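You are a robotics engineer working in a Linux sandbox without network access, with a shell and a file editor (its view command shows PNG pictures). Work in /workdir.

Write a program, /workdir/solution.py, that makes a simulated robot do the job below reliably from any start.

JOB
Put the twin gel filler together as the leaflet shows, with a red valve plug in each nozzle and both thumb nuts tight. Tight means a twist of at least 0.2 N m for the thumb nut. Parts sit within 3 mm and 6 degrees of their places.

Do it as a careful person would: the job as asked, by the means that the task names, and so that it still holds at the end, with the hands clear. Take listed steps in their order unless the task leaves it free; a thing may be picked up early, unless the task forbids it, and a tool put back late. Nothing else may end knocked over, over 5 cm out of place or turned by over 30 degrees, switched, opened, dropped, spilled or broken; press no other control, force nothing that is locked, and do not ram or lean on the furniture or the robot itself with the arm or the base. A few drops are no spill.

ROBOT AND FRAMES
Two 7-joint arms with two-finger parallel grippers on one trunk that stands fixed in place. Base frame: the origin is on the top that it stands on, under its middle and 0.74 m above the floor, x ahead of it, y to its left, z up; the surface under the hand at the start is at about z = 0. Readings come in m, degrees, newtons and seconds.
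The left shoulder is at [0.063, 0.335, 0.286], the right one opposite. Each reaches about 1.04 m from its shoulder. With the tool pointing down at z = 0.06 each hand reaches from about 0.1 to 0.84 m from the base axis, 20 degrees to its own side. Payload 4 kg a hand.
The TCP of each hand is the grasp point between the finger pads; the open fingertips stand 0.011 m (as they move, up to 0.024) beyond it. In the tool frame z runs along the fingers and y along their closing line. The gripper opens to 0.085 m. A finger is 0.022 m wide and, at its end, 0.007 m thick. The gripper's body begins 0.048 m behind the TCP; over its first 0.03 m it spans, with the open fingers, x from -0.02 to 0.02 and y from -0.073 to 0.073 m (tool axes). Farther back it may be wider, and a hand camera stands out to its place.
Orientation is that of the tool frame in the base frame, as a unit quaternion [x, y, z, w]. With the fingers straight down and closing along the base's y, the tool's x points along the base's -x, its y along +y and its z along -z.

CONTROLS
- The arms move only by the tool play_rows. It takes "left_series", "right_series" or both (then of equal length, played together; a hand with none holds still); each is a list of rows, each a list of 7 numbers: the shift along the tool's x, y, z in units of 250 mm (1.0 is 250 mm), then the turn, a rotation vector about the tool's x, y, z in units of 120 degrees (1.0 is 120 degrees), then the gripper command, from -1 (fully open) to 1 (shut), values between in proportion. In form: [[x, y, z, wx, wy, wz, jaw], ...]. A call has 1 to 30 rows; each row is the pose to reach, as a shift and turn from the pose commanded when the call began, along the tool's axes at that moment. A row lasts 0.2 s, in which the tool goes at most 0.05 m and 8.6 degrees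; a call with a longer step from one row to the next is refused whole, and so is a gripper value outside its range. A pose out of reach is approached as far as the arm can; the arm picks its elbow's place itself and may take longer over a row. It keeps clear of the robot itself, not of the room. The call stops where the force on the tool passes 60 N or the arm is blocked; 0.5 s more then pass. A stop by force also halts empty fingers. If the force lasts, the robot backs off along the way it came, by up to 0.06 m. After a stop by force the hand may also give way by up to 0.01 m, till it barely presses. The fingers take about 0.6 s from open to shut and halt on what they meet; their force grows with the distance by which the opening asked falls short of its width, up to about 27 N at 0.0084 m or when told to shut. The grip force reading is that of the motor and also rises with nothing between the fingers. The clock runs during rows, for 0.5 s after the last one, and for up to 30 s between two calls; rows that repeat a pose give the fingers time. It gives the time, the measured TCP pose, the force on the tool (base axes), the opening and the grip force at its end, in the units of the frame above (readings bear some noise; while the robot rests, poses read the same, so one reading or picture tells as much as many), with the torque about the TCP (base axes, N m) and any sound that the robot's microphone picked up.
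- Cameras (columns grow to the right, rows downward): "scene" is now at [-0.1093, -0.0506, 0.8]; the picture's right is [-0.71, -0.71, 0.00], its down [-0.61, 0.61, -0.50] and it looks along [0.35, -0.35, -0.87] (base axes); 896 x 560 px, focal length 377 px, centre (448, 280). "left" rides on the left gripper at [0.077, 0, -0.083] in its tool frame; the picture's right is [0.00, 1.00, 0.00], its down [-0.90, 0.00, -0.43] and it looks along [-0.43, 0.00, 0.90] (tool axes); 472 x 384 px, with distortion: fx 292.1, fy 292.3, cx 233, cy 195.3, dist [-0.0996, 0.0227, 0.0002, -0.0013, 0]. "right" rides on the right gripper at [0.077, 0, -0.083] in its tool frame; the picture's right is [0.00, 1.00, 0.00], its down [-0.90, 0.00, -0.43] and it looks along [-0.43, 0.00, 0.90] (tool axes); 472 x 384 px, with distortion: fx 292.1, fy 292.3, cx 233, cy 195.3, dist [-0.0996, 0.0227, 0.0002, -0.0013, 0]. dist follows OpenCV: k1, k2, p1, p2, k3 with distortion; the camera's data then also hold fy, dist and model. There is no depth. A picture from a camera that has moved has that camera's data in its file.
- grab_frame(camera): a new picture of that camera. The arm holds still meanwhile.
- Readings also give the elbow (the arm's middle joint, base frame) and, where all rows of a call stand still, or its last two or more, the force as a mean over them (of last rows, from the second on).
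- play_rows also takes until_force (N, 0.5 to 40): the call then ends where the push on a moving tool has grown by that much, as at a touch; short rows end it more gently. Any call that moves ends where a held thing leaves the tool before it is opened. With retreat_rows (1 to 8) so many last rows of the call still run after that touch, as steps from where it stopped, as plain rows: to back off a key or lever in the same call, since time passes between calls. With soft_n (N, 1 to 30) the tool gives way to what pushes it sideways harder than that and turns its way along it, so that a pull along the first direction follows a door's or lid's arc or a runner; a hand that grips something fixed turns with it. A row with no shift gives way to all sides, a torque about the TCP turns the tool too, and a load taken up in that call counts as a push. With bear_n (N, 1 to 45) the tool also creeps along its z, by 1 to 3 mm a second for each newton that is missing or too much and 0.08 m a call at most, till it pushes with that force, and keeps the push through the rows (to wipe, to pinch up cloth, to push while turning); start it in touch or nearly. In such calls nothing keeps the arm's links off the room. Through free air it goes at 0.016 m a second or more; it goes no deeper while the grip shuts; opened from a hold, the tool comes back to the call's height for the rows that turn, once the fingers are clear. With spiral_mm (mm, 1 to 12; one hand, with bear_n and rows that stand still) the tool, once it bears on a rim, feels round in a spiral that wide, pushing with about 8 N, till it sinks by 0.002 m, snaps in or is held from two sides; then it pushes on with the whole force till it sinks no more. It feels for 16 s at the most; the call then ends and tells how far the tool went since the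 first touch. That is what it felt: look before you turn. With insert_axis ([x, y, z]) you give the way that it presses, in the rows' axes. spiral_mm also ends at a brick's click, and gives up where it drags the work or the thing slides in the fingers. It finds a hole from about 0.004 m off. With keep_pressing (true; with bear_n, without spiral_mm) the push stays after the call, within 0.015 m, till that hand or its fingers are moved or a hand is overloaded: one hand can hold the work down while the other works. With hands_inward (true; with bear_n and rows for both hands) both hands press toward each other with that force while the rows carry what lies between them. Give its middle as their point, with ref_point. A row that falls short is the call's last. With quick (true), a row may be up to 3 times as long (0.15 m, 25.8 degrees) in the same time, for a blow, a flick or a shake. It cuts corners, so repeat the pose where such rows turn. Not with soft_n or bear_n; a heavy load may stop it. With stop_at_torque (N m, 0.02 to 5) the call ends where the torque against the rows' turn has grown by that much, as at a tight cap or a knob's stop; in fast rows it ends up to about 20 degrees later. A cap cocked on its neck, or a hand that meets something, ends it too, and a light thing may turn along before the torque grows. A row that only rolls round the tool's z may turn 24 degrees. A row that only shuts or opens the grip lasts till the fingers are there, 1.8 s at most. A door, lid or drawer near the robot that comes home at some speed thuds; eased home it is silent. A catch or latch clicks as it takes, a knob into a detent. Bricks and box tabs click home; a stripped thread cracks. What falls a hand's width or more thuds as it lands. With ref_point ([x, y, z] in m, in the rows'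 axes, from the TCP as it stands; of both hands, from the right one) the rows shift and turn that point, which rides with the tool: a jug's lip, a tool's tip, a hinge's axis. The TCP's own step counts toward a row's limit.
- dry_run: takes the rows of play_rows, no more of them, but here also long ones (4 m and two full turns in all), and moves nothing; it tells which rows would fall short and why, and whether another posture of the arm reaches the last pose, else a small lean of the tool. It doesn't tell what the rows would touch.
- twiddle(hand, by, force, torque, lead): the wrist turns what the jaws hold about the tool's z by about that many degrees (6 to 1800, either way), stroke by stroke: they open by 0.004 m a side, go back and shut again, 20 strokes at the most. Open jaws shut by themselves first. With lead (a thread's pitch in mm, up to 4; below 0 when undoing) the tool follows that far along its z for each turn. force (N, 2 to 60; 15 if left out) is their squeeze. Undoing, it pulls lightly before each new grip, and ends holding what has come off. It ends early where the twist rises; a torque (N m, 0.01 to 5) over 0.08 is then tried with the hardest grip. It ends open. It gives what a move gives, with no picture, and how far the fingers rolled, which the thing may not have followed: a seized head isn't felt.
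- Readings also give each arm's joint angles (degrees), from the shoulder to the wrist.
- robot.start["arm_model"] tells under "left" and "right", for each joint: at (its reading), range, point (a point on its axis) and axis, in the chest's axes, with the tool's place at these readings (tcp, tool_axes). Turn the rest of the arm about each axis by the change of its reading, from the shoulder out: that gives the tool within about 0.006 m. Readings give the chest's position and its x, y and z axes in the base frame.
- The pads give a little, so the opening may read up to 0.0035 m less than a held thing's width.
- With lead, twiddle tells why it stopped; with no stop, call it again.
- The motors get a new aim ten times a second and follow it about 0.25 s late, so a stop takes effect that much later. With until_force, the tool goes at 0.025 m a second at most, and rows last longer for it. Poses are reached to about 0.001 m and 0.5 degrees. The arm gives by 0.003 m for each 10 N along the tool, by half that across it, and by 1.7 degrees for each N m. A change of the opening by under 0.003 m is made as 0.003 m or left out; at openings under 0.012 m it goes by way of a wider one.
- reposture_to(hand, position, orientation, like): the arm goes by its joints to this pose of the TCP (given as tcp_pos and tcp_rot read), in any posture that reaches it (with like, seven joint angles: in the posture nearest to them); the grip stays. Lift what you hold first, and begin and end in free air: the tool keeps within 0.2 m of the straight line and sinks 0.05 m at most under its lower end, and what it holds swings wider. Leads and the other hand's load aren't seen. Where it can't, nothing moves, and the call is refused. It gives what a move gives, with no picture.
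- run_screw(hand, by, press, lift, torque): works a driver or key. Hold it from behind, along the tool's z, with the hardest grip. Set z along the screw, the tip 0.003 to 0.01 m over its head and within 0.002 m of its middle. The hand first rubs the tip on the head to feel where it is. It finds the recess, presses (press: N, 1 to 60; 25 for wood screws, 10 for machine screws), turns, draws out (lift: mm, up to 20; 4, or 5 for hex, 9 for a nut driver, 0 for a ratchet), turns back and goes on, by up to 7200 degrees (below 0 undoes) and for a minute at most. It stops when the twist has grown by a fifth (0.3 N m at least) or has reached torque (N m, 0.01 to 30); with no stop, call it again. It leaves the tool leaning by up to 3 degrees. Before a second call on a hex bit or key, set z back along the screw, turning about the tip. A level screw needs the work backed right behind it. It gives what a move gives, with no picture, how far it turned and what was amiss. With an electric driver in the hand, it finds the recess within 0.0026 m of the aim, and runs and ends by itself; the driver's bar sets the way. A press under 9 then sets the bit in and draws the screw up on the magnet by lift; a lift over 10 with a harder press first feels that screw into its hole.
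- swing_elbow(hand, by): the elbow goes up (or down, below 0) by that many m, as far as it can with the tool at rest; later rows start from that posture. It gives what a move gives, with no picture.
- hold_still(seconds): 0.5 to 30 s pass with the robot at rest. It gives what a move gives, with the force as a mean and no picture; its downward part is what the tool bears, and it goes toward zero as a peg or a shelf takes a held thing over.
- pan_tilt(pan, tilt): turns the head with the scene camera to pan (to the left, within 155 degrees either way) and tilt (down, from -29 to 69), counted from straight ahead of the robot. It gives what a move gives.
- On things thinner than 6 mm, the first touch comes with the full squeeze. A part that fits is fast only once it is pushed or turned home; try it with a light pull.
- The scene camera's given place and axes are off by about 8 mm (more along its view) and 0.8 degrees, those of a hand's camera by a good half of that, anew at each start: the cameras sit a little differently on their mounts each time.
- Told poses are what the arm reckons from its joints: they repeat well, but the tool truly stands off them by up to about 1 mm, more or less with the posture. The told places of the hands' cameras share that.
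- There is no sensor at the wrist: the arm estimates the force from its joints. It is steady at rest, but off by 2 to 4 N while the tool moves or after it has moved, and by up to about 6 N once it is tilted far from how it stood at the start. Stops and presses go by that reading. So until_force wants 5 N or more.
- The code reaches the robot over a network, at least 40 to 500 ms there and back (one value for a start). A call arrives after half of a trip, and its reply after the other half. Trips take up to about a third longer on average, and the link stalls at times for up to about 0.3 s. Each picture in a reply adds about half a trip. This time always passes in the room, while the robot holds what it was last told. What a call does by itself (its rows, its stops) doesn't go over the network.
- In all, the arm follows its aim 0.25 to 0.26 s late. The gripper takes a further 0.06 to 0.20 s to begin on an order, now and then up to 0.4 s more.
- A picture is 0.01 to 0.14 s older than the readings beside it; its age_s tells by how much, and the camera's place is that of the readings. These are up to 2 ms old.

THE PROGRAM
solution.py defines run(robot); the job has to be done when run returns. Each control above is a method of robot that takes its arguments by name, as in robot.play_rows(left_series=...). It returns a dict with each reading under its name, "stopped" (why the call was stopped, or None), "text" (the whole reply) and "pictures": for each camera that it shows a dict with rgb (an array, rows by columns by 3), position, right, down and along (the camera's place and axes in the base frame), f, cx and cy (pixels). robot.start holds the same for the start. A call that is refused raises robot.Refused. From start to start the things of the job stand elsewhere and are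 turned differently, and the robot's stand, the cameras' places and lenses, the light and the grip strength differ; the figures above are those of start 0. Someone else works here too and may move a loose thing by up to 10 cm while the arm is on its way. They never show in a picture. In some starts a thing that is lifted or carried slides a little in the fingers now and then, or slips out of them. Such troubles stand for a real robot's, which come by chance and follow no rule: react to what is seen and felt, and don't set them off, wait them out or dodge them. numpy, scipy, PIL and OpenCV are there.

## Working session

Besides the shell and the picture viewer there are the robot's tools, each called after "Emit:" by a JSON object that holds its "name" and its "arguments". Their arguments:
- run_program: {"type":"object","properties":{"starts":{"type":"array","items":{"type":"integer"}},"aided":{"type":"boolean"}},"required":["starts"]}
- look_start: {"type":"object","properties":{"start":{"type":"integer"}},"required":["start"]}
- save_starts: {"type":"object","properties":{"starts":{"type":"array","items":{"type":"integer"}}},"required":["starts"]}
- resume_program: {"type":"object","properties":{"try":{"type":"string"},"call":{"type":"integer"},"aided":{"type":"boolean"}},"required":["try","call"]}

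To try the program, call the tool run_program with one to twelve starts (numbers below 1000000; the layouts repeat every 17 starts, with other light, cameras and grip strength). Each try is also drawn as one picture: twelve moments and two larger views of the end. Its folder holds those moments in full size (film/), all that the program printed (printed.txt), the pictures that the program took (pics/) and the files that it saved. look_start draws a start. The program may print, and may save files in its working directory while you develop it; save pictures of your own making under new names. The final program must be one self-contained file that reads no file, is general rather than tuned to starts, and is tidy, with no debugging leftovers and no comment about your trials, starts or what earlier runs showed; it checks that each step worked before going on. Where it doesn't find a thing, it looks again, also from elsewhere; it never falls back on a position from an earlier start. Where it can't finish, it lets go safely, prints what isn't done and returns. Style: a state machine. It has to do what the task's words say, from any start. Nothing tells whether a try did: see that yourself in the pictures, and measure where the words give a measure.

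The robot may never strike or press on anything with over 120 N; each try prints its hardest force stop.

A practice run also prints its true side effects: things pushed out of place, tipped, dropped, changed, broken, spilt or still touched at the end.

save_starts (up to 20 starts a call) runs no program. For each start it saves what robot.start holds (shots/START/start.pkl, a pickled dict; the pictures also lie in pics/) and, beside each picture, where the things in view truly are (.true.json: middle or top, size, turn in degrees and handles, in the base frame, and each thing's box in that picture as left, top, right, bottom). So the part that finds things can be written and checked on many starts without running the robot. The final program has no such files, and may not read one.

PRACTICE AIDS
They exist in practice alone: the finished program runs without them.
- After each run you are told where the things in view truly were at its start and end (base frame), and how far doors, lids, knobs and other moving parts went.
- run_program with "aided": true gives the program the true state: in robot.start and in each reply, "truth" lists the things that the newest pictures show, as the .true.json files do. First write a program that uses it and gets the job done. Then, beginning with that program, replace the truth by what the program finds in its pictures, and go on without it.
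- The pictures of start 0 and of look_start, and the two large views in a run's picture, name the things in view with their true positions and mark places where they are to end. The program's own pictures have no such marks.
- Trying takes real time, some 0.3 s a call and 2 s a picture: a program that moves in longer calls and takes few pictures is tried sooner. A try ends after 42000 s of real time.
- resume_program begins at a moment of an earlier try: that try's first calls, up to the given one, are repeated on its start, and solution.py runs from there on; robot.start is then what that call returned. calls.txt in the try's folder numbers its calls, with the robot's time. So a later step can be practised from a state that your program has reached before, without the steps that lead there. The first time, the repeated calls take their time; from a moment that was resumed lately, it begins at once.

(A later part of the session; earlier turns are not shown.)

```bash
cd /workdir; cat build.py
```

```text
import sys,glob
out=''.join(open(f).read() for f in sorted(glob.glob('/workdir/src/*.py')))
open('/workdir/dev/lib.py','w').write(out)
for h in sys.argv[1:]: out+='\n\n'+open(f'/workdir/dev/{h}.py').read()
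open('/workdir/solution.py','w').write(out)
```

```bash
cd /workdir && cat src/00_head.py src/10_geometry.py src/20_shapes.py
```

```text
"""Puts the twin gel filler together as its leaflet shows.

The arm nearer to the work surveys the board with its hand camera and finds each part by fitting a
model to the pictures. It takes the parts in the leaflet's order, stands up those that lie askew,
lines each one up by sight and feels it into its place. The state machine is the class Job.
Lengths are in mm, angles in degrees, forces in N; a pose is a 4 x 4 matrix in the base frame.
"""
import itertools
from contextlib import suppress
from dataclasses import dataclass
from functools import cache, cached_property, partial

import cv2
import numpy as np
from numpy.linalg import inv, norm
from scipy.spatial.transform import Rotation

# ---------------------------------------------------------------- geometry

UP = np.array([0.0, 0.0, 1.0])


def unit(v):
    v = np.asarray(v, float)
    return v / np.maximum(norm(v, axis=-1, keepdims=True), 1e-12)


def dot(a, b):
    return (a * b).sum(-1)


def wrap(angle):
    return (angle + 180) % 360 - 180


def angle_between(a, b):
    return np.degrees(np.arccos(np.clip(dot(unit(a), unit(b)), -1, 1)))


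def pose(position=(0, 0, 0), axes=np.eye(3)):
    T = np.eye(4)
    T[:3, :3], T[:3, 3] = axes, position
    return T


def shift(x=0.0, y=0.0, z=0.0):
    return pose((x, y, z))


def turn(x=0.0, y=0.0, z=0.0):
    """The pose that turns by this rotation vector."""
    return pose(axes=cv2.Rodrigues(np.radians([float(x), float(y), float(z)]))[0])


def rotation_vector(T):
    return Rotation.from_matrix(T[..., :3, :3]).as_rotvec(degrees=True)


def apply(T, points):
    return np.asarray(points, float) @ T[:3, :3].T + T[:3, 3]


def spread_over(poses, points):
    """The points as they lie at each of the poses."""
    return np.asarray(points, float) @ poses[:, :3, :3].transpose(0, 2, 1) + poses[:, None, :3, 3]


def grid(steps, z):
    """A level square of points at that height."""
    return np.dstack([*np.meshgrid(steps, steps), np.full((len(steps),) * 2, z)])


def heading(v):
    return np.degrees(np.arctan2(v[1], v[0]))


def tilt(T):
    return angle_between(T[:3, 2], UP)


def swing(a, b):
    """The rotation vector of the shortest turn from direction a to direction b."""
    return unit(np.cross(a, b)) * angle_between(a, b)


def downward(yaw, lean=0.0):
    """A tool pointing down; its camera looks toward yaw, the flatter the more it leans."""
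    return turn(z=yaw) @ turn(y=180) @ turn(y=-lean)


def yaw_and_lean(T):
    """A tool's orientation as a yaw of the downward tool and a swing after it."""
    lean = swing(-UP, T[:3, 2])
    return heading((turn(*-lean) @ T)[:3, 1]) - 90, lean


def glide(start, goal, step=40.0, long_way=False):
    """Tool poses from start to goal, each within one row of the one before."""
    (yaw0, lean0), (yaw1, lean1) = yaw_and_lean(start), yaw_and_lean(goal)
    sweep = wrap(yaw1 - yaw0)
    if long_way:
        sweep -= np.copysign(360, sweep)
    way = goal[:3, 3] - start[:3, 3]
    count = int(max(norm(way) / step, (abs(sweep) + norm(lean1 - lean0)) / 8)) + 1
    return [shift(*(start[:3, 3] + way * t)) @ turn(*(lean0 + (lean1 - lean0) * t))
            @ downward(yaw0 + sweep * t) for t in np.arange(1, count + 1) / count]


# ---------------------------------------------------------------- shapes

class Shape:
    """The edges that a thing shows and the solids that it fills, in its own frame."""

    def __init__(self, contrast=5.0):
        self.contrast = contrast          # the slope in a picture from which its edges begin to count
        self.points, self.tangents = np.zeros((0, 3)), np.zeros((0, 3))
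        self.flanks = []
        self.solids = np.zeros((0, 8))    # middle, half size, round?, opaque?
        self.painted = []                 # corner points of the solids in the thing's colour

    def _edge(self, points, tangents):
        self.points = np.vstack([self.points, points])
        self.tangents = np.vstack([self.tangents, np.broadcast_to(tangents, points.shape)])
        return self

    def _solid(self, middle, half, is_round, opaque):
        self.solids = np.vstack([self.solids, [*middle, *half, is_round, opaque]])
        low = (self.solids[:, :3] - self.solids[:, 3:6]).min(0)
        high = (self.solids[:, :3] + self.solids[:, 3:6]).max(0)
        self.middle, self.radius = (low + high) / 2, norm(high - low) / 2

    def line(self, a, b):
        a, b = np.array(a, float), np.array(b, float)
        count = int(np.clip(norm(b - a) / 3, 3, 40))
        return self._edge(a + np.outer((np.arange(count) + 0.5) / count, b - a), unit(b - a))

    def ring(self, r, z, x=0, y=0):
        a = np.linspace(0, 2 * np.pi, int(np.clip(3 * r, 20, 44)), endpoint=False)
        return self._edge(np.column_stack([x + r * np.cos(a), y + r * np.sin(a), z + 0 * a]),
                          np.column_stack([-np.sin(a), np.cos(a), 0 * a]))

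    def frame(self, hx, hy, z, x=0, y=0, corner=0):
        for side in (-1, 1):
            self.line((x - hx + corner, y + side * hy, z), (x + hx - corner, y + side * hy, z))
            self.line((x + side * hx, y - hy + corner, z), (x + side * hx, y + hy - corner, z))
        return self

    def rod(self, r, z0, z1, x=0, y=0, foot=None, opaque=True, painted=True):
        """A round solid along z; with foot, a cone that is that wide at z0."""
        r0 = r if foot is None else foot
        self.flanks.append((x, y, r0, z0, r, z1))
        mean = (r + r0) / 2
        self._solid((x, y, (z0 + z1) / 2), (mean, mean, (z1 - z0) / 2), True, opaque)
        if painted:
            a = np.linspace(0, 2 * np.pi, 16, endpoint=False)
            self.painted.append(np.vstack([np.column_stack([x + k * np.cos(a), y + k * np.sin(a), z + 0 * a])
                                           for k, z in ((r0, z0), (r, z1))]))
        return self

    def block(self, hx, hy, z0, z1, x=0, y=0, opaque=True, painted=True):
        self._solid((x, y, (z0 + z1) / 2), (hx, hy, (z1 - z0) / 2), False, opaque)
        if painted:
            self.painted.append(np.array(list(itertools.product((x - hx, x + hx), (y - hy, y + hy), (z0, z1)))))
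        return self

    @cached_property
    def core(self):
        """Points a little inside the coloured solids."""
        return np.vstack([corners.mean(0) + k * (corners - corners.mean(0))
                          for corners in self.painted for k in (0.92, 0.6)])

    @cached_property
    def stem(self):
        """Points along the axis of a round part where it is not coloured."""
        axis = np.outer(np.arange(2, self.height, 4), UP)
        return axis[(axis[:, 2] < self.core[:, 2].min() - 4) | (axis[:, 2] > self.core[:, 2].max() + 4)]

    @cached_property
    def hull(self):
        """Points on the rims of the solids."""
        rims = Shape()
        for x, y, r0, z0, r1, z1 in self.flanks:
            rims.ring(r0, z0, x, y).ring(r1, z1, x, y)
        for x, y, z, hx, hy, hz, *_ in self.solids[self.solids[:, 6] == 0]:
            rims.frame(hx, hy, z - hz, x, y).frame(hx, hy, z + hz, x, y)
        return rims.points[::len(rims.points) // 200 + 1]

    @cached_property
    def height(self):
        return self.hull[:, 2].max()

    def outline(self, eye):
        """Points on the edges and on the flanks' outlines as seen from the eye, with their tangents."""
        points, tangents = [self.points], [self.tangents]
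        for x, y, r0, z0, r1, z1 in self.flanks:
            away = np.hypot(eye[0] - x, eye[1] - y)
            r = r0 + (r1 - r0) * (eye[2] - z0) / (z1 - z0)
            if abs(r) >= away:
                continue
            count = int(np.clip((z1 - z0) * away / norm(eye - (x, y, z1)) / 2, 1, 16))
            for a in np.arctan2(eye[1] - y, eye[0] - x) + np.array([-1, 1]) * np.arccos(r / away):
                low = np.array([x + r0 * np.cos(a), y + r0 * np.sin(a), z0])
                high = np.array([x + r1 * np.cos(a), y + r1 * np.sin(a), z1])
                points.append(low + np.outer((np.arange(count) + 0.5) / count, high - low))
                tangents.append(np.tile(unit(high - low), (count, 1)))
        return np.vstack(points), np.vstack(tangents)

    def hides(self, points, eye, grow):
        """Which points lie behind one of the opaque solids, these grown by so much."""
        solids = self.solids[self.solids[:, 7] > 0]
        half = solids[:, 3:6] + grow
        start = points[:, None] - solids[:, :3]
        ray = (eye - points)[:, None] + 1e-7
        t0, t1 = (-half - start) / ray, (half - start) / ray
        enter, leave = np.minimum(t0, t1).max(2), np.maximum(t0, t1).min(2)
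        a, b = dot(ray[..., :2], ray[..., :2]), dot(start[..., :2], ray[..., :2])
        root = np.sqrt(np.maximum(b * b - a * (dot(start[..., :2], start[..., :2]) - half[:, 0] ** 2), 0))
        is_round = solids[:, 6] > 0
        enter = np.where(is_round, np.maximum(enter, (-b - root) / a), enter)
        leave = np.where(is_round, np.minimum(leave, (-b + root) / a), leave)
        return (np.maximum(enter, 0) < np.minimum(leave, 1)).any(1)

    def distance(self, points):
        """How far the points are from the nearest solid; below zero inside it."""
        offset = points[:, None] - self.solids[:, :3]
        gap = np.abs(offset) - self.solids[:, 3:6]
        is_round = self.solids[:, 6] > 0
        gap[:, is_round, 0] = norm(offset[:, is_round, :2], axis=2) - self.solids[is_round, 3]
        gap[:, is_round, 1] = -np.inf
        return (norm(np.maximum(gap, 0), axis=2) + np.minimum(gap.max(2), 0)).min(1)

    @cached_property
    def balls(self):
        """Balls (middle, radius) that roughly fill the solids."""
        out = []
        for *middle, hx, hy, hz, is_round, _ in self.solids:
            r = min(hx, hy, hz, 10)
            steps = [np.linspace(r - h, h - r, int(np.ceil((h - r) / 7)) + 1) for h in (hx, hy, hz)]
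            for x, y, z in itertools.product(*steps):
                squeeze = min(1, (hx - r) / max(np.hypot(x, y), 1e-9)) if is_round else 1
                out.append([middle[0] + x * squeeze, middle[1] + y * squeeze, middle[2] + z, r])
        return np.array(out)


POST_X, BORE_X = 80, 32           # posts and barrels from the filler's middle
POST_TOP = 168
BOARD_HALF, BOARD_TOP = (360, 160), 8
BOARD_PLACES = {"base": (0, 45, 8), "nozzle plate": (-245, 35, 18), "clamp plate": (-245, -48, 18)}
SOCKETS = {"nozzle": ((310, 38), (310, 113)), "plug": ((205, -36), (150, -36))}
SOCKET_FLOOR, SOCKET_DEPTH = 10, {"nozzle": 26, "plug": 12}
LEAFLET_HALF = (210, 148.5)
LEAFLET_FACE = shift(z=5.4) @ turn(x=60) @ shift(y=LEAFLET_HALF[1])    # from the middle of its foot


def board_shape():
    return Shape().block(*BOARD_HALF, 0, BOARD_TOP).frame(*BOARD_HALF, BOARD_TOP)


def base_shape():
    shape = Shape().block(100, 55, 0, 12).frame(99.2, 54.2, 12)
    for side in (-1, 1):
        x = side * POST_X
        shape.rod(8, 12, 72, x, painted=False).ring(8, 72, x)
        shape.rod(4, 72, POST_TOP, x, painted=False).ring(3.2, POST_TOP, x)
        for hx, hy, cx, cy in ((30, 2, 0, side * 32), (2, 16, side * 65, 0)):
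            shape.block(hx, hy, 12, 16, cx, cy, painted=False).frame(hx, hy, 16, cx, cy).frame(hx, hy, 12, cx, cy)
    return shape


def plate_shape(post_hole, bore_hole):
    shape = Shape().block(95, 25, 0, 8).frame(95, 25, 8).frame(95, 25, 0)
    for side in (-1, 1):
        shape.ring(post_hole, 8, side * POST_X).ring(bore_hole, 8, side * BORE_X)
    return shape


def pan_shape():
    shape = Shape().block(62, 29, 0, 2).frame(61.7, 28.7, 15.5, corner=6).frame(59.3, 26.4, 15.5, corner=6)
    for side in (-1, 1):
        shape.block(62, 1.25, 0, 15.5, y=side * 27.75, painted=False)
        shape.block(1.25, 29, 0, 15.5, x=side * 60.75, painted=False)
    shape.painted = Shape().block(61, 28.5, 0, 15.5).painted
    return shape


def bar_shape():
    shape = Shape().block(55, 11, 0, 14).frame(55, 11, 14).frame(55, 11, 0)
    return shape.ring(3.4, 14, -BORE_X).ring(3.4, 14, BORE_X)


def with_fittings(shape):
    """The shape with the sockets and rests that stand on the board."""
    for kind, r, bore, top in (("nozzle", 13, 8.8, 36), ("plug", 7, 4.5, 22)):
        for x, y in SOCKETS[kind]:
            shape.rod(r, BOARD_TOP, top, x, y, painted=False).ring(r, top, x, y).ring(bore, top, x, y)
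    for kind, side in itertools.product(("nozzle plate", "clamp plate"), (-1, 1)):
        x, y, top = BOARD_PLACES[kind]
        shape.block(4, 22, BOARD_TOP, top, x + side * 55, y, painted=False)
    return shape


SHAPES = {
    "board": with_fittings(board_shape().frame(*BOARD_HALF, 0)),
    "fittings": with_fittings(Shape()),
    "leaflet": Shape().block(*LEAFLET_HALF, -3, 0).frame(*LEAFLET_HALF, 0)
                      .block(208, 110, -120, -1, y=-30, painted=False),
    "base": base_shape(),
    "pan": pan_shape(),
    "nozzle plate": plate_shape(5.5, 9.3),
    "nozzle": Shape().rod(8, 0, 16, foot=3, painted=False).rod(8, 16, 26, painted=False)
                     .rod(21, 26.5, 34).ring(21, 26.8).ring(21, 34.4)
                     .rod(16.5, 34, 40.5).ring(16.6, 40.3).ring(4.2, 40.3),
    "plug": Shape().rod(3.6, 0, 12).ring(3.3, 0.9).rod(7.8, 12, 19.3).ring(7.8, 12).ring(7.8, 19),
    "barrel": Shape(2.5).rod(20, 0, 56, opaque=False).ring(20, 0).ring(20, 56).ring(17.8, 56),
    "piston": Shape().rod(16.5, 0, 16).ring(16.4, 0.4).ring(16.4, 15.7)
                     .rod(4, 16, 83, painted=False).ring(4, 83).rod(2.6, 83, 95, painted=False).ring(2.6, 95),
    "clamp plate": plate_shape(6, 6),
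    "nut": Shape().rod(12.7, 0, 12).ring(12.7, 0).ring(12.4, 12).ring(4.25, 12),
    "bar": bar_shape(),
}


@dataclass(eq=False)
class Body:
    """A thing and its pose in the base frame."""
    kind: str
    T: np.ndarray
    shape: Shape = None
    resting: bool = False                 # on a level top, so that its height and tilt are known
    score: float = 0.0                    # how well it agreed with the views in which it was found
    margin: float = 0.0                   # how far to keep off it, for what is unsure in its pose

    def __post_init__(self):
        self.shape = self.shape or SHAPES[self.kind]

    @property
    def middle(self):
        return apply(self.T, self.shape.middle)

    def hides(self, points, eye, grow=-0.4):
        back = inv(self.T)
        return self.shape.hides(apply(back, points), apply(back, eye), grow)


def least_gap(middles, radii, bodies):
    """For each row of balls, their least distance from the bodies."""
    radii = np.broadcast_to(radii, middles.shape[:2])
    gaps = np.full(radii.shape, 60.0)
    for body in bodies:
        near = norm(middles - body.middle, axis=2) < body.shape.radius + radii + 30
        if near.any():
            found = body.shape.distance(apply(inv(body.T), middles[near])) - radii[near] - body.margin
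            gaps[near] = np.minimum(gaps[near], found)
    return gaps.min(1)


def clearance(poses, balls, bodies):
    """For each pose of the balls, their least distance from the bodies."""
    return least_gap(spread_over(np.asarray(poses).reshape(-1, 4, 4), balls[:, :3]), balls[:, 3], bodies)


def fingertip(opening):
    """How far the fingertips stand beyond the TCP."""
    return np.sqrt(57.1 ** 2 - (opening / 2 - 5) ** 2) - 32.9


def gripper_balls(opening):
    """Balls that fill the gripper, its camera and the wrist, in the tool frame."""
    tip, half = fingertip(opening), opening / 2
    knuckle = np.array([55 + 0.13 * opening, -63 - 0.29 * opening])
    finger = [(x, half + 3.75, tip - z, 3.75) for x in (-7.25, 0, 7.25) for z in (3.75, 12, 22, 32)]
    finger += [(x, half + y, tip, 0) for x in (-11, 11) for y in (0.5, 7)]
    finger += [(x, half + 6.5, tip - z, 6) for x in (-5, 5) for z in (13, 24, 35)]
    finger += [(x, half + y, tip - 51, 9) for x in (-7, 7) for y in (10, 22)]
    for t in (0.3, 0.65, 1):
        link = (1 - t) * np.array([half + 9, tip - 48]) + t * np.array([16, -85])
        finger += [(x, *link, 6) for x in (-13.5, 13.5)]
        finger.append((0, *((1 - t) * np.array([half + 24, tip - 48]) + t * knuckle), 10))
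    body = [(0, y, -90, 16) for y in (-28, 0, 28)]
    body += [(28 * np.cos(a), 28 * np.sin(a), -111, 10) for a in np.arange(8) * np.pi / 4]
    body += [(0, 0, z, 39 if z > -200 else 47) for z in (-140, -175, -215, -260, -310)]
    body += [(-46, y, z, 8) for y in (-10, 0, 10) for z in (-91, -103, -114)]
    body += [(x, 0, z, 11) for x, z in ((68, -101), (83, -93), (87, -106), (52, -118))]
    body += [(57, y, -158, 20) for y in (-30, 0, 30)]
    return np.array(finger + [(x, -y, z, r) for x, y, z, r in finger] + body)


def finger_shape(opening):
    """The fingers as blocks in the tool frame, for what they hide from the hand's camera."""
    tip, half, shape = fingertip(opening), opening / 2, Shape()
    for side in (-1, 1):
        shape.block(11, 3.75, tip - 38, tip, y=side * (half + 3.75))
        shape.block(11, 6.5, tip - 42, tip - 7, y=side * (half + 6.5))
        shape.block(18, 17, tip - 62, tip - 38, y=side * (half + 14))
        shape.block(20, 36, -90, tip - 55, y=side * 36)
    return shape
```

```bash
cd /workdir && cat src/30_vision.py; cat src/50_arm.py
```

```text
# ---------------------------------------------------------------- pictures

class Camera:
    """What is learnt about a camera: how it truly sits on its mount, and how it shows the board's grey."""

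    def __init__(self):
        self.mount = np.eye(4)
        self.grey = None


class View:
    """A picture with the camera that took it, and the fingers that stood in its way."""

    def __init__(self, picture, camera):
        self.camera = camera
        self.image = cv2.GaussianBlur(picture["rgb"].astype(np.float32), (0, 0), 0.7)
        self.size = np.array(self.image.shape[1::-1])
        self.focus = np.array([picture["f"], picture.get("fy", picture["f"])])
        self.centre = np.array([picture["cx"], picture["cy"]])
        self.lens = np.array(picture.get("dist", np.zeros(5)), float)
        axes = np.column_stack([picture["right"], picture["down"], picture["along"]])
        self.told = pose(1000 * np.asarray(picture["position"]), Rotation.from_matrix(axes).as_matrix())
        self.fingers = None
        self.maps = {}                    # pictures made from this one

    @property
    def T(self):
        return self.told @ self.camera.mount

    @property
    def eye(self):
        return self.T[:3, 3]

    @property
    def hues(self):
        """Logarithms of red to green, green to blue and brightness, all zero on the camera's grey."""
        if "hues" not in self.maps:
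            grey = self.camera.grey
            if grey is None:
                dull = np.ptp(self.image, axis=2) < 0.25 * self.image.max(2)
                grey = np.median(self.image[dull], axis=0)
            r, g, b = np.log((cv2.GaussianBlur(self.image, (0, 0), 0.8) + 6) / (grey + 6)).transpose(2, 0, 1)
            self.maps["hues"] = np.dstack([r - g, g - b, (r + g + b) / 3]).astype(np.float32)
        return self.maps["hues"]

    def project(self, points):
        T = self.T
        local = (points - T[:3, 3]) @ T[:3, :3]
        xy = local[..., :2] / np.maximum(local[..., 2:], 1)
        xy /= np.maximum(norm(xy, axis=-1, keepdims=True) / 1.7, 1)
        x, y, r2 = xy[..., 0], xy[..., 1], dot(xy, xy)
        k1, k2, p1, p2, k3 = self.lens
        k = 1 + r2 * (k1 + r2 * (k2 + r2 * k3))
        bent = [x * k + 2 * p1 * x * y + p2 * (r2 + 2 * x * x), y * k + p1 * (r2 + 2 * y * y) + 2 * p2 * x * y]
        return np.stack(bent, -1) * self.focus + self.centre

    def on_plane(self, pixels, height):
        """Where the pixels' rays meet the level plane at that height."""
        K = np.array([[self.focus[0], 0, self.centre[0]], [0, self.focus[1], self.centre[1]], [0, 0, 1]])
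        xy = cv2.undistortPoints(np.asarray(pixels, float).reshape(-1, 1, 2), K, self.lens)[:, 0]
        rays = np.column_stack([xy, np.ones(len(xy))]) @ self.T[:3, :3].T
        return self.eye + rays * ((height - self.eye[2]) / np.minimum(rays[:, 2], -1e-3))[:, None]

    def inside(self, pixels, border=4):
        return ((pixels > border) & (pixels < self.size - 1 - border)).all(-1)

    def sees(self, points, bodies=()):
        """Which points are in the picture and hidden neither by the fingers nor by the bodies."""
        eye = self.eye
        seen = self.inside(self.project(points))
        if not seen.any():
            return seen
        middle = points[seen].mean(0)
        reach = norm(points[seen] - middle, axis=1).max()
        sight = eye - middle
        for body in [*bodies, *([self.fingers] if self.fingers else [])]:
            offset = body.middle - middle
            if norm(offset - sight * np.clip(offset @ sight / (sight @ sight), 0, 1)) < reach + body.shape.radius:
                seen[seen] = ~body.hides(points[seen], eye, 1.5 if body is self.fingers else -0.4)
        return seen


def sample(image, pixels):
    """The picture's values at any array of pixels."""
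    flat = np.zeros((pixels[..., 0].size // 1000 + 1, 1000, 2), np.float32)
    flat.reshape(-1)[:pixels.size] = pixels.ravel()
    values = cv2.remap(image, flat, None, cv2.INTER_LINEAR, borderMode=cv2.BORDER_REPLICATE)
    return values.reshape(-1, *image.shape[2:])[:pixels[..., 0].size].reshape(pixels.shape[:-1] + image.shape[2:])


def visible_edges(view, body, others):
    """The body's edge points in sight, their pixels and the edges' normals in the picture."""
    points, tangents = body.shape.outline(apply(inv(body.T), view.eye))
    points, tangents = apply(body.T, points), tangents @ body.T[:3, :3].T
    seen = view.sees(points, {body, *others})
    points, tangents = points[seen], tangents[seen]
    pixels = view.project(points)
    along = unit(view.project(points + 0.1 * tangents) - pixels)
    return points, pixels, np.column_stack([-along[:, 1], along[:, 0]])


def nearest_edges(image, pixels, normals, spread, contrast):
    """Along each normal, the offset of the likeliest edge within about spread pixels, and its weight."""
    step = max(0.5, spread / 4)
    offsets = np.arange(-12, 13) * step
    across = pixels[:, None] + offsets[:, None] * normals[:, None]
    aside = normals[:, None, ::-1] * (-1, 1)
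    profile = sum(sample(image, across + k * aside) for k in (-1, 0, 1)).reshape(len(pixels), len(offsets), -1) / 3
    slope = norm(profile[:, 2:] - profile[:, :-2], axis=2) / (2 * min(step, 1.5))
    before, here, after = slope[:, :-2], slope[:, 1:-1], slope[:, 2:]
    offsets = offsets[2:-2]
    peaks = here * ((here >= before) & (here > after))
    best = np.arange(len(pixels)), (np.sqrt(peaks) * np.exp(-0.5 * (offsets / spread) ** 2)).argmax(1)
    bend = np.minimum(before[best] - 2 * here[best] + after[best], -1e-6)
    offset = offsets[best[1]] + step * np.clip(0.5 * (before[best] - after[best]) / bend, -1, 1)
    return offset, peaks[best] ** 2 / (peaks[best] ** 2 + contrast ** 2)


def edge_equations(view, body, others, spread, image):
    """Per edge point: the point, its pixel's motion across the edge per mm, its offset and its weight."""
    points, pixels, normals = visible_edges(view, body, others)
    if not len(points):
        return None
    motion = np.column_stack([dot(view.project(points + 0.1 * e) - pixels, normals) * 10 for e in np.eye(3)])
    return (points, motion, *nearest_edges(image(view), pixels, normals, spread, body.shape.contrast))


def twist_columns(points, motion, frame):
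    """The pixels' motion for a shift (mm) and a turn (degrees) of the points in that frame."""
    axes = frame[:3, :3]
    return np.hstack([motion @ axes, np.radians(np.cross(points - frame[:3, 3], motion) @ axes)])


def refine(slack, views, others=(), spreads=(3, 2, 1.5, 1.2), axes=np.eye(3), camera=None,
           image=lambda view: view.image):
    """Move bodies till their edges lie on those in the views.

    slack maps each body, or tuple of bodies that move as one, to how far it may be off, as three shifts
    and three turns along the given axes.
    With a camera, its place on its mount is fitted too.
    """
    groups = [key if isinstance(key, tuple) else (key,) for key in slack]
    members = [(k, body) for k, group in enumerate(groups) for body in group]
    others = [*others, *itertools.chain(*groups)]
    prior = np.concatenate([*slack.values()] + ([(8, 8, 8, 1, 1, 1)] if camera else []))
    stiffness = 1 / np.maximum(prior, 1e-4) ** 2
    moved = np.zeros(len(prior))
    for spread in spreads:
        frames = [pose(group[0].middle, axes) for group in groups]
        rows = []
        for view, (k, body) in itertools.product(views, members):
            found = edge_equations(view, body, others, spread, image)
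            if found:
                points, motion, offset, weight = found
                columns = np.zeros((len(points), len(prior)))
                columns[:, 6 * k:6 * k + 6] = twist_columns(points, motion, frames[k])
                if camera:
                    columns[:, -6:] = -twist_columns(points, motion, view.T)
                rows.append((columns, offset, weight))
        if not rows:
            return
        columns, offset, weight = (np.concatenate(part) for part in zip(*rows))
        step = np.zeros(len(prior))
        for scale in np.array([1.5, 1, 0.7, 0.5, 0.4, 0.4]) * spread:
            weighted = columns.T * (weight / (1 + ((offset - columns @ step) / scale) ** 2) / spread ** 2)
            step = np.linalg.solve(weighted @ columns + np.diag(stiffness), weighted @ offset - stiffness * moved)
        moved += step
        for k, body in members:
            twist = step[6 * k:6 * k + 6]
            body.T = frames[k] @ shift(*twist[:3]) @ turn(*twist[3:]) @ inv(frames[k]) @ body.T
        if camera:
            camera.mount = camera.mount @ shift(*step[-6:-3]) @ turn(*step[-3:])


def edge_match(body, views, others=()):
    """The share of the body's visible edges that the views show, 0 to 1."""
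    hits = []
    for view in views:
        _, pixels, normals = visible_edges(view, body, others)
        if len(pixels):
            offset, weight = nearest_edges(view.image, pixels, normals, 1.2, body.shape.contrast)
            hits.append(weight * np.exp(-0.5 * (offset / 0.8) ** 2))
    return np.concatenate(hits).mean() if hits else 0.0


# ---------------------------------------------------------------- the arm

CAMERA_MOUNT = shift(77, 0, -83.5) @ turn(y=-25.5) @ turn(z=90)    # about where the camera is in the tool frame
FULLY_OPEN = 85.3


class Arm:
    """One arm: where its tool is, what it can reach, and its calls to the robot."""

    def __init__(self, robot, side):
        self.robot, self.side = robot, side
        self.camera = Camera()
        model = robot.start["arm_model"][side]
        joints = 1000 * np.array([*model["point"], model["tcp"]])
        self.shoulder = joints[1] + 1000 * np.array(robot.start["chest position"])
        self.upper_arm, self.forearm, self.hand = (norm(joints[k + 2] - joints[k]) for k in (1, 3, 5))
        self.sense = np.sign(model["axis"][0][2])    # of the joints that turn about the upright
        self.bias = np.zeros(3)           # from the noisy TCP reading to the camera's steadier one
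        self.evidence = [(0.1 * np.eye(5), np.zeros(5))]    # equations for the bias and for the camera's told place
        self.asked = FULLY_OPEN
        self._read(robot.start)
        self.T = self.reading

    def _read(self, reply):
        axes = Rotation.from_quat(reply[f"{self.side}_tcp_rot"]).as_matrix()
        self.reading = pose(1000 * np.array(reply[f"{self.side}_tcp_pos"]) + self.bias, axes)
        self.opening = 1000 * reply[f"{self.side}_gripper_width"]
        self.joints = np.array(reply[f"{self.side}_joint angles"])
        self.force = np.array(reply[f"{self.side}_contact_force"])
        self.torque = np.array(reply[f"{self.side}_torque"])
        self.reply = reply

    def call(self, control, **arguments):
        """Run a control that moves the arm by itself; true if nothing stopped it."""
        self._read(getattr(self.robot, control)(hand=self.side, **arguments))
        self.T = self.reading
        return not self.reply["stopped"]

    def look(self):
        """A view from the hand's camera. Its told pose gives the tool's more steadily than the readings do."""
        view = View(self.robot.grab_frame(camera=self.side)["pictures"][self.side], self.camera)
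        told, raw = view.told @ inv(CAMERA_MOUNT), self.reading[:3, 3] - self.bias
        self.evidence.append((np.hstack([np.eye(3, 2), told[:3, :3]]), told[:3, 3] - raw))
        x, y, *offset = np.linalg.lstsq(*map(np.concatenate, zip(*self.evidence)), rcond=None)[0]
        self.bias = np.array([x, y, 0])
        self.reading = pose(raw + self.bias, self.reading[:3, :3])
        self.T = told @ inv(shift(*offset))
        view.fingers = Body("fingers", self.T, finger_shape(self.opening))
        return view

    def rows(self, poses):
        steps = inv(self.T) @ np.array(poses)
        jaw = np.clip(1 - 2 * self.asked / FULLY_OPEN, -1, 1)
        return np.column_stack([steps[:, :3, 3] / 250, rotation_vector(steps) / 120, np.full(len(steps), jaw)])

    def play(self, poses, **options):
        """Go through the poses; true if the tool came to the last one."""
        while poses:
            rows = self.rows(poses[:30])
            too_far = np.flatnonzero(norm(rows[:, 3:6], axis=1) > 160 / 120)
            count = too_far[0] if len(too_far) else len(rows)
            self._read(self.robot.play_rows(**{f"{self.side}_series": rows[:count].tolist()}, **options))
            self.T, poses = poses[count - 1], poses[count:]
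            miss = inv(self.T) @ self.reading
            if self.reply["stopped"] or norm(miss[:3, 3]) > 4 or norm(rotation_vector(miss)) > 2.5:
                self.T = self.reading
                return False
        return True

    def move(self, goal, speed=200, **options):
        """Go straight to the pose, at no more than that many mm a second."""
        return self.play(glide(self.T, goal, speed / 5), **options)

    def grip(self, opening):
        self.asked = opening
        self.play([self.T])

    def lower(self, by, force):
        """Go down by so much; or, where the push grows by that force, come to rest on what is there."""
        if self.move(shift(z=-by) @ self.T, until_force=force):
            return True
        self.move(shift(z=-2) @ self.T)
        self.T = self.reading
        return False

    def bear(self, force, spiral=None):
        """Push down with that force; with a spiral of so many mm, feel for an opening first."""
        options = {"spiral_mm": spiral, "insert_axis": (-self.T[2, :3]).tolist()} if spiral else {}
        self.play([self.T] * 10, bear_n=force, **options)
        self.T = self.reading

    def back_off(self, by):
        self.move(self.T @ shift(z=-by))
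        self.T = self.reading

    def rise(self, height):
        if self.T[2, 3] < height:
            self.move(shift(z=height - self.T[2, 3]) @ self.T)
            self.T = self.reading

    def park(self, azimuth):
        """Go up and point that way, out of the other arm's way."""
        self.rise(380)
        turned = azimuth - heading(self.T[:3, 3] - self.shoulder)
        place = apply(shift(*self.shoulder[:2]) @ turn(z=azimuth), (380, 0, 450))
        self.move(shift(*place) @ downward(yaw_and_lean(self.T)[0] + turned))

    def roll(self, opening, by, sink=0.0, **options):
        """Set the fingers, then turn about the tool's axis and follow it by so much; true if nothing stopped it."""
        self.asked = opening
        steps = np.linspace(0, 1, int(abs(by) / 23) + 2)
        return self.play([self.T @ shift(z=sink * t) @ turn(z=by * t) for t in steps], **options)

    @property
    def turning_over(self):
        """Whether the shoulder or the wrist has swung round to its far side, where it soon runs into a limit."""
        joints = self.joints
        return joints[1] < 0 and abs(joints[2]) > 45 or joints[5] < -30 and abs(joints[4]) > 90

    def straighten(self):
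        """Bring the joints back to the posture with the elbow up."""
        elbow, wrist, roll, _ = np.ravel(self.posture(self.T))
        azimuth = heading(self.T[:3, 3] - self.shoulder)
        with suppress(self.robot.Refused):
            self.call("reposture_to", position=(self.T[:3, 3] / 1000).tolist(),
                      orientation=Rotation.from_matrix(self.T[:3, :3]).as_quat().tolist(),
                      like=[self.sense * azimuth, 0, 0, elbow, 0, wrist, self.sense * roll])

    def holds(self, width):
        return max(width - 4, 1.2) < self.opening < width + 3

    def bones(self, poses):
        """With the elbow up: the way from the shoulder to the wrist, and to the elbow along that way and across it."""
        reach = poses[:, :3, 3] - self.hand * poses[:, :3, 2] - self.shoulder
        span, out = norm(reach, axis=1, keepdims=True), unit(reach)
        along = (self.upper_arm ** 2 - self.forearm ** 2 + span ** 2) / (2 * span)
        across = np.sqrt(np.maximum(self.upper_arm ** 2 - along ** 2, 0))
        return reach, out * along, unit(UP - out * out[:, 2:]) * across

    def links(self, poses):
        """Points along the upper arm and the forearm, with the elbow up or swung to either side."""
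        reach, along, across = self.bones(poses)
        aside = np.cross(unit(reach), across)
        elbows = [along + np.cos(a) * across + np.sin(a) * aside for a in np.radians((-50, 0, 50))]
        return self.shoulder + np.stack([point for elbow in elbows for t in (0.3, 0.47, 0.65, 0.82, 1)
                                         for point in (t * elbow, reach + t * (elbow - reach))], 1)

    def posture(self, poses):
        """The bends of elbow and wrist, the wrist's roll, and the twist of forearm and tool together."""
        poses = np.asarray(poses).reshape(-1, 4, 4)
        x, y, z = (poses[:, :3, k] for k in range(3))
        reach, along, across = self.bones(poses)
        upper = along + across
        fore, hinge = unit(reach - upper), unit(np.cross(UP, reach))
        roll = np.degrees(np.arctan2(dot(fore, y), dot(fore, x)))
        straightened = y - (fore + z) * (dot(y, fore) / (1 + dot(z, fore)))[:, None]
        twist = np.degrees(np.arctan2(dot(straightened, np.cross(fore, hinge)), -dot(straightened, hinge)))
        elbow = np.where(across.any(1), angle_between(upper, fore), 0)
        return elbow, angle_between(fore, z), roll, twist

    @property
    def twist(self):
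        return self.posture(self.T)[3][0]

    def ease(self, poses):
        """By how many degrees the poses keep the joints from their limits; below zero out of reach.

        Where the upper arm leans back or the wrist bends backward, the elbow may swing far aside.
        """
        poses = np.asarray(poses).reshape(-1, 4, 4)
        elbow, wrist, roll, twist = self.posture(poses)
        reach, along, across = self.bones(poses)
        forward = 90 - angle_between(along + across, reach * (1, 1, 0))
        bent, backward = wrist > 20, np.abs(wrap(twist - roll)) > 80
        turning = np.where(bent & ~backward, 172 - np.abs(roll), 110 - np.abs(twist))
        return np.minimum.reduce([(elbow - 10) / 2, 2 * (144 - elbow), 116 - wrist, turning / 4, forward + 8,
                                  np.where(bent & backward, 4, np.inf)])
```

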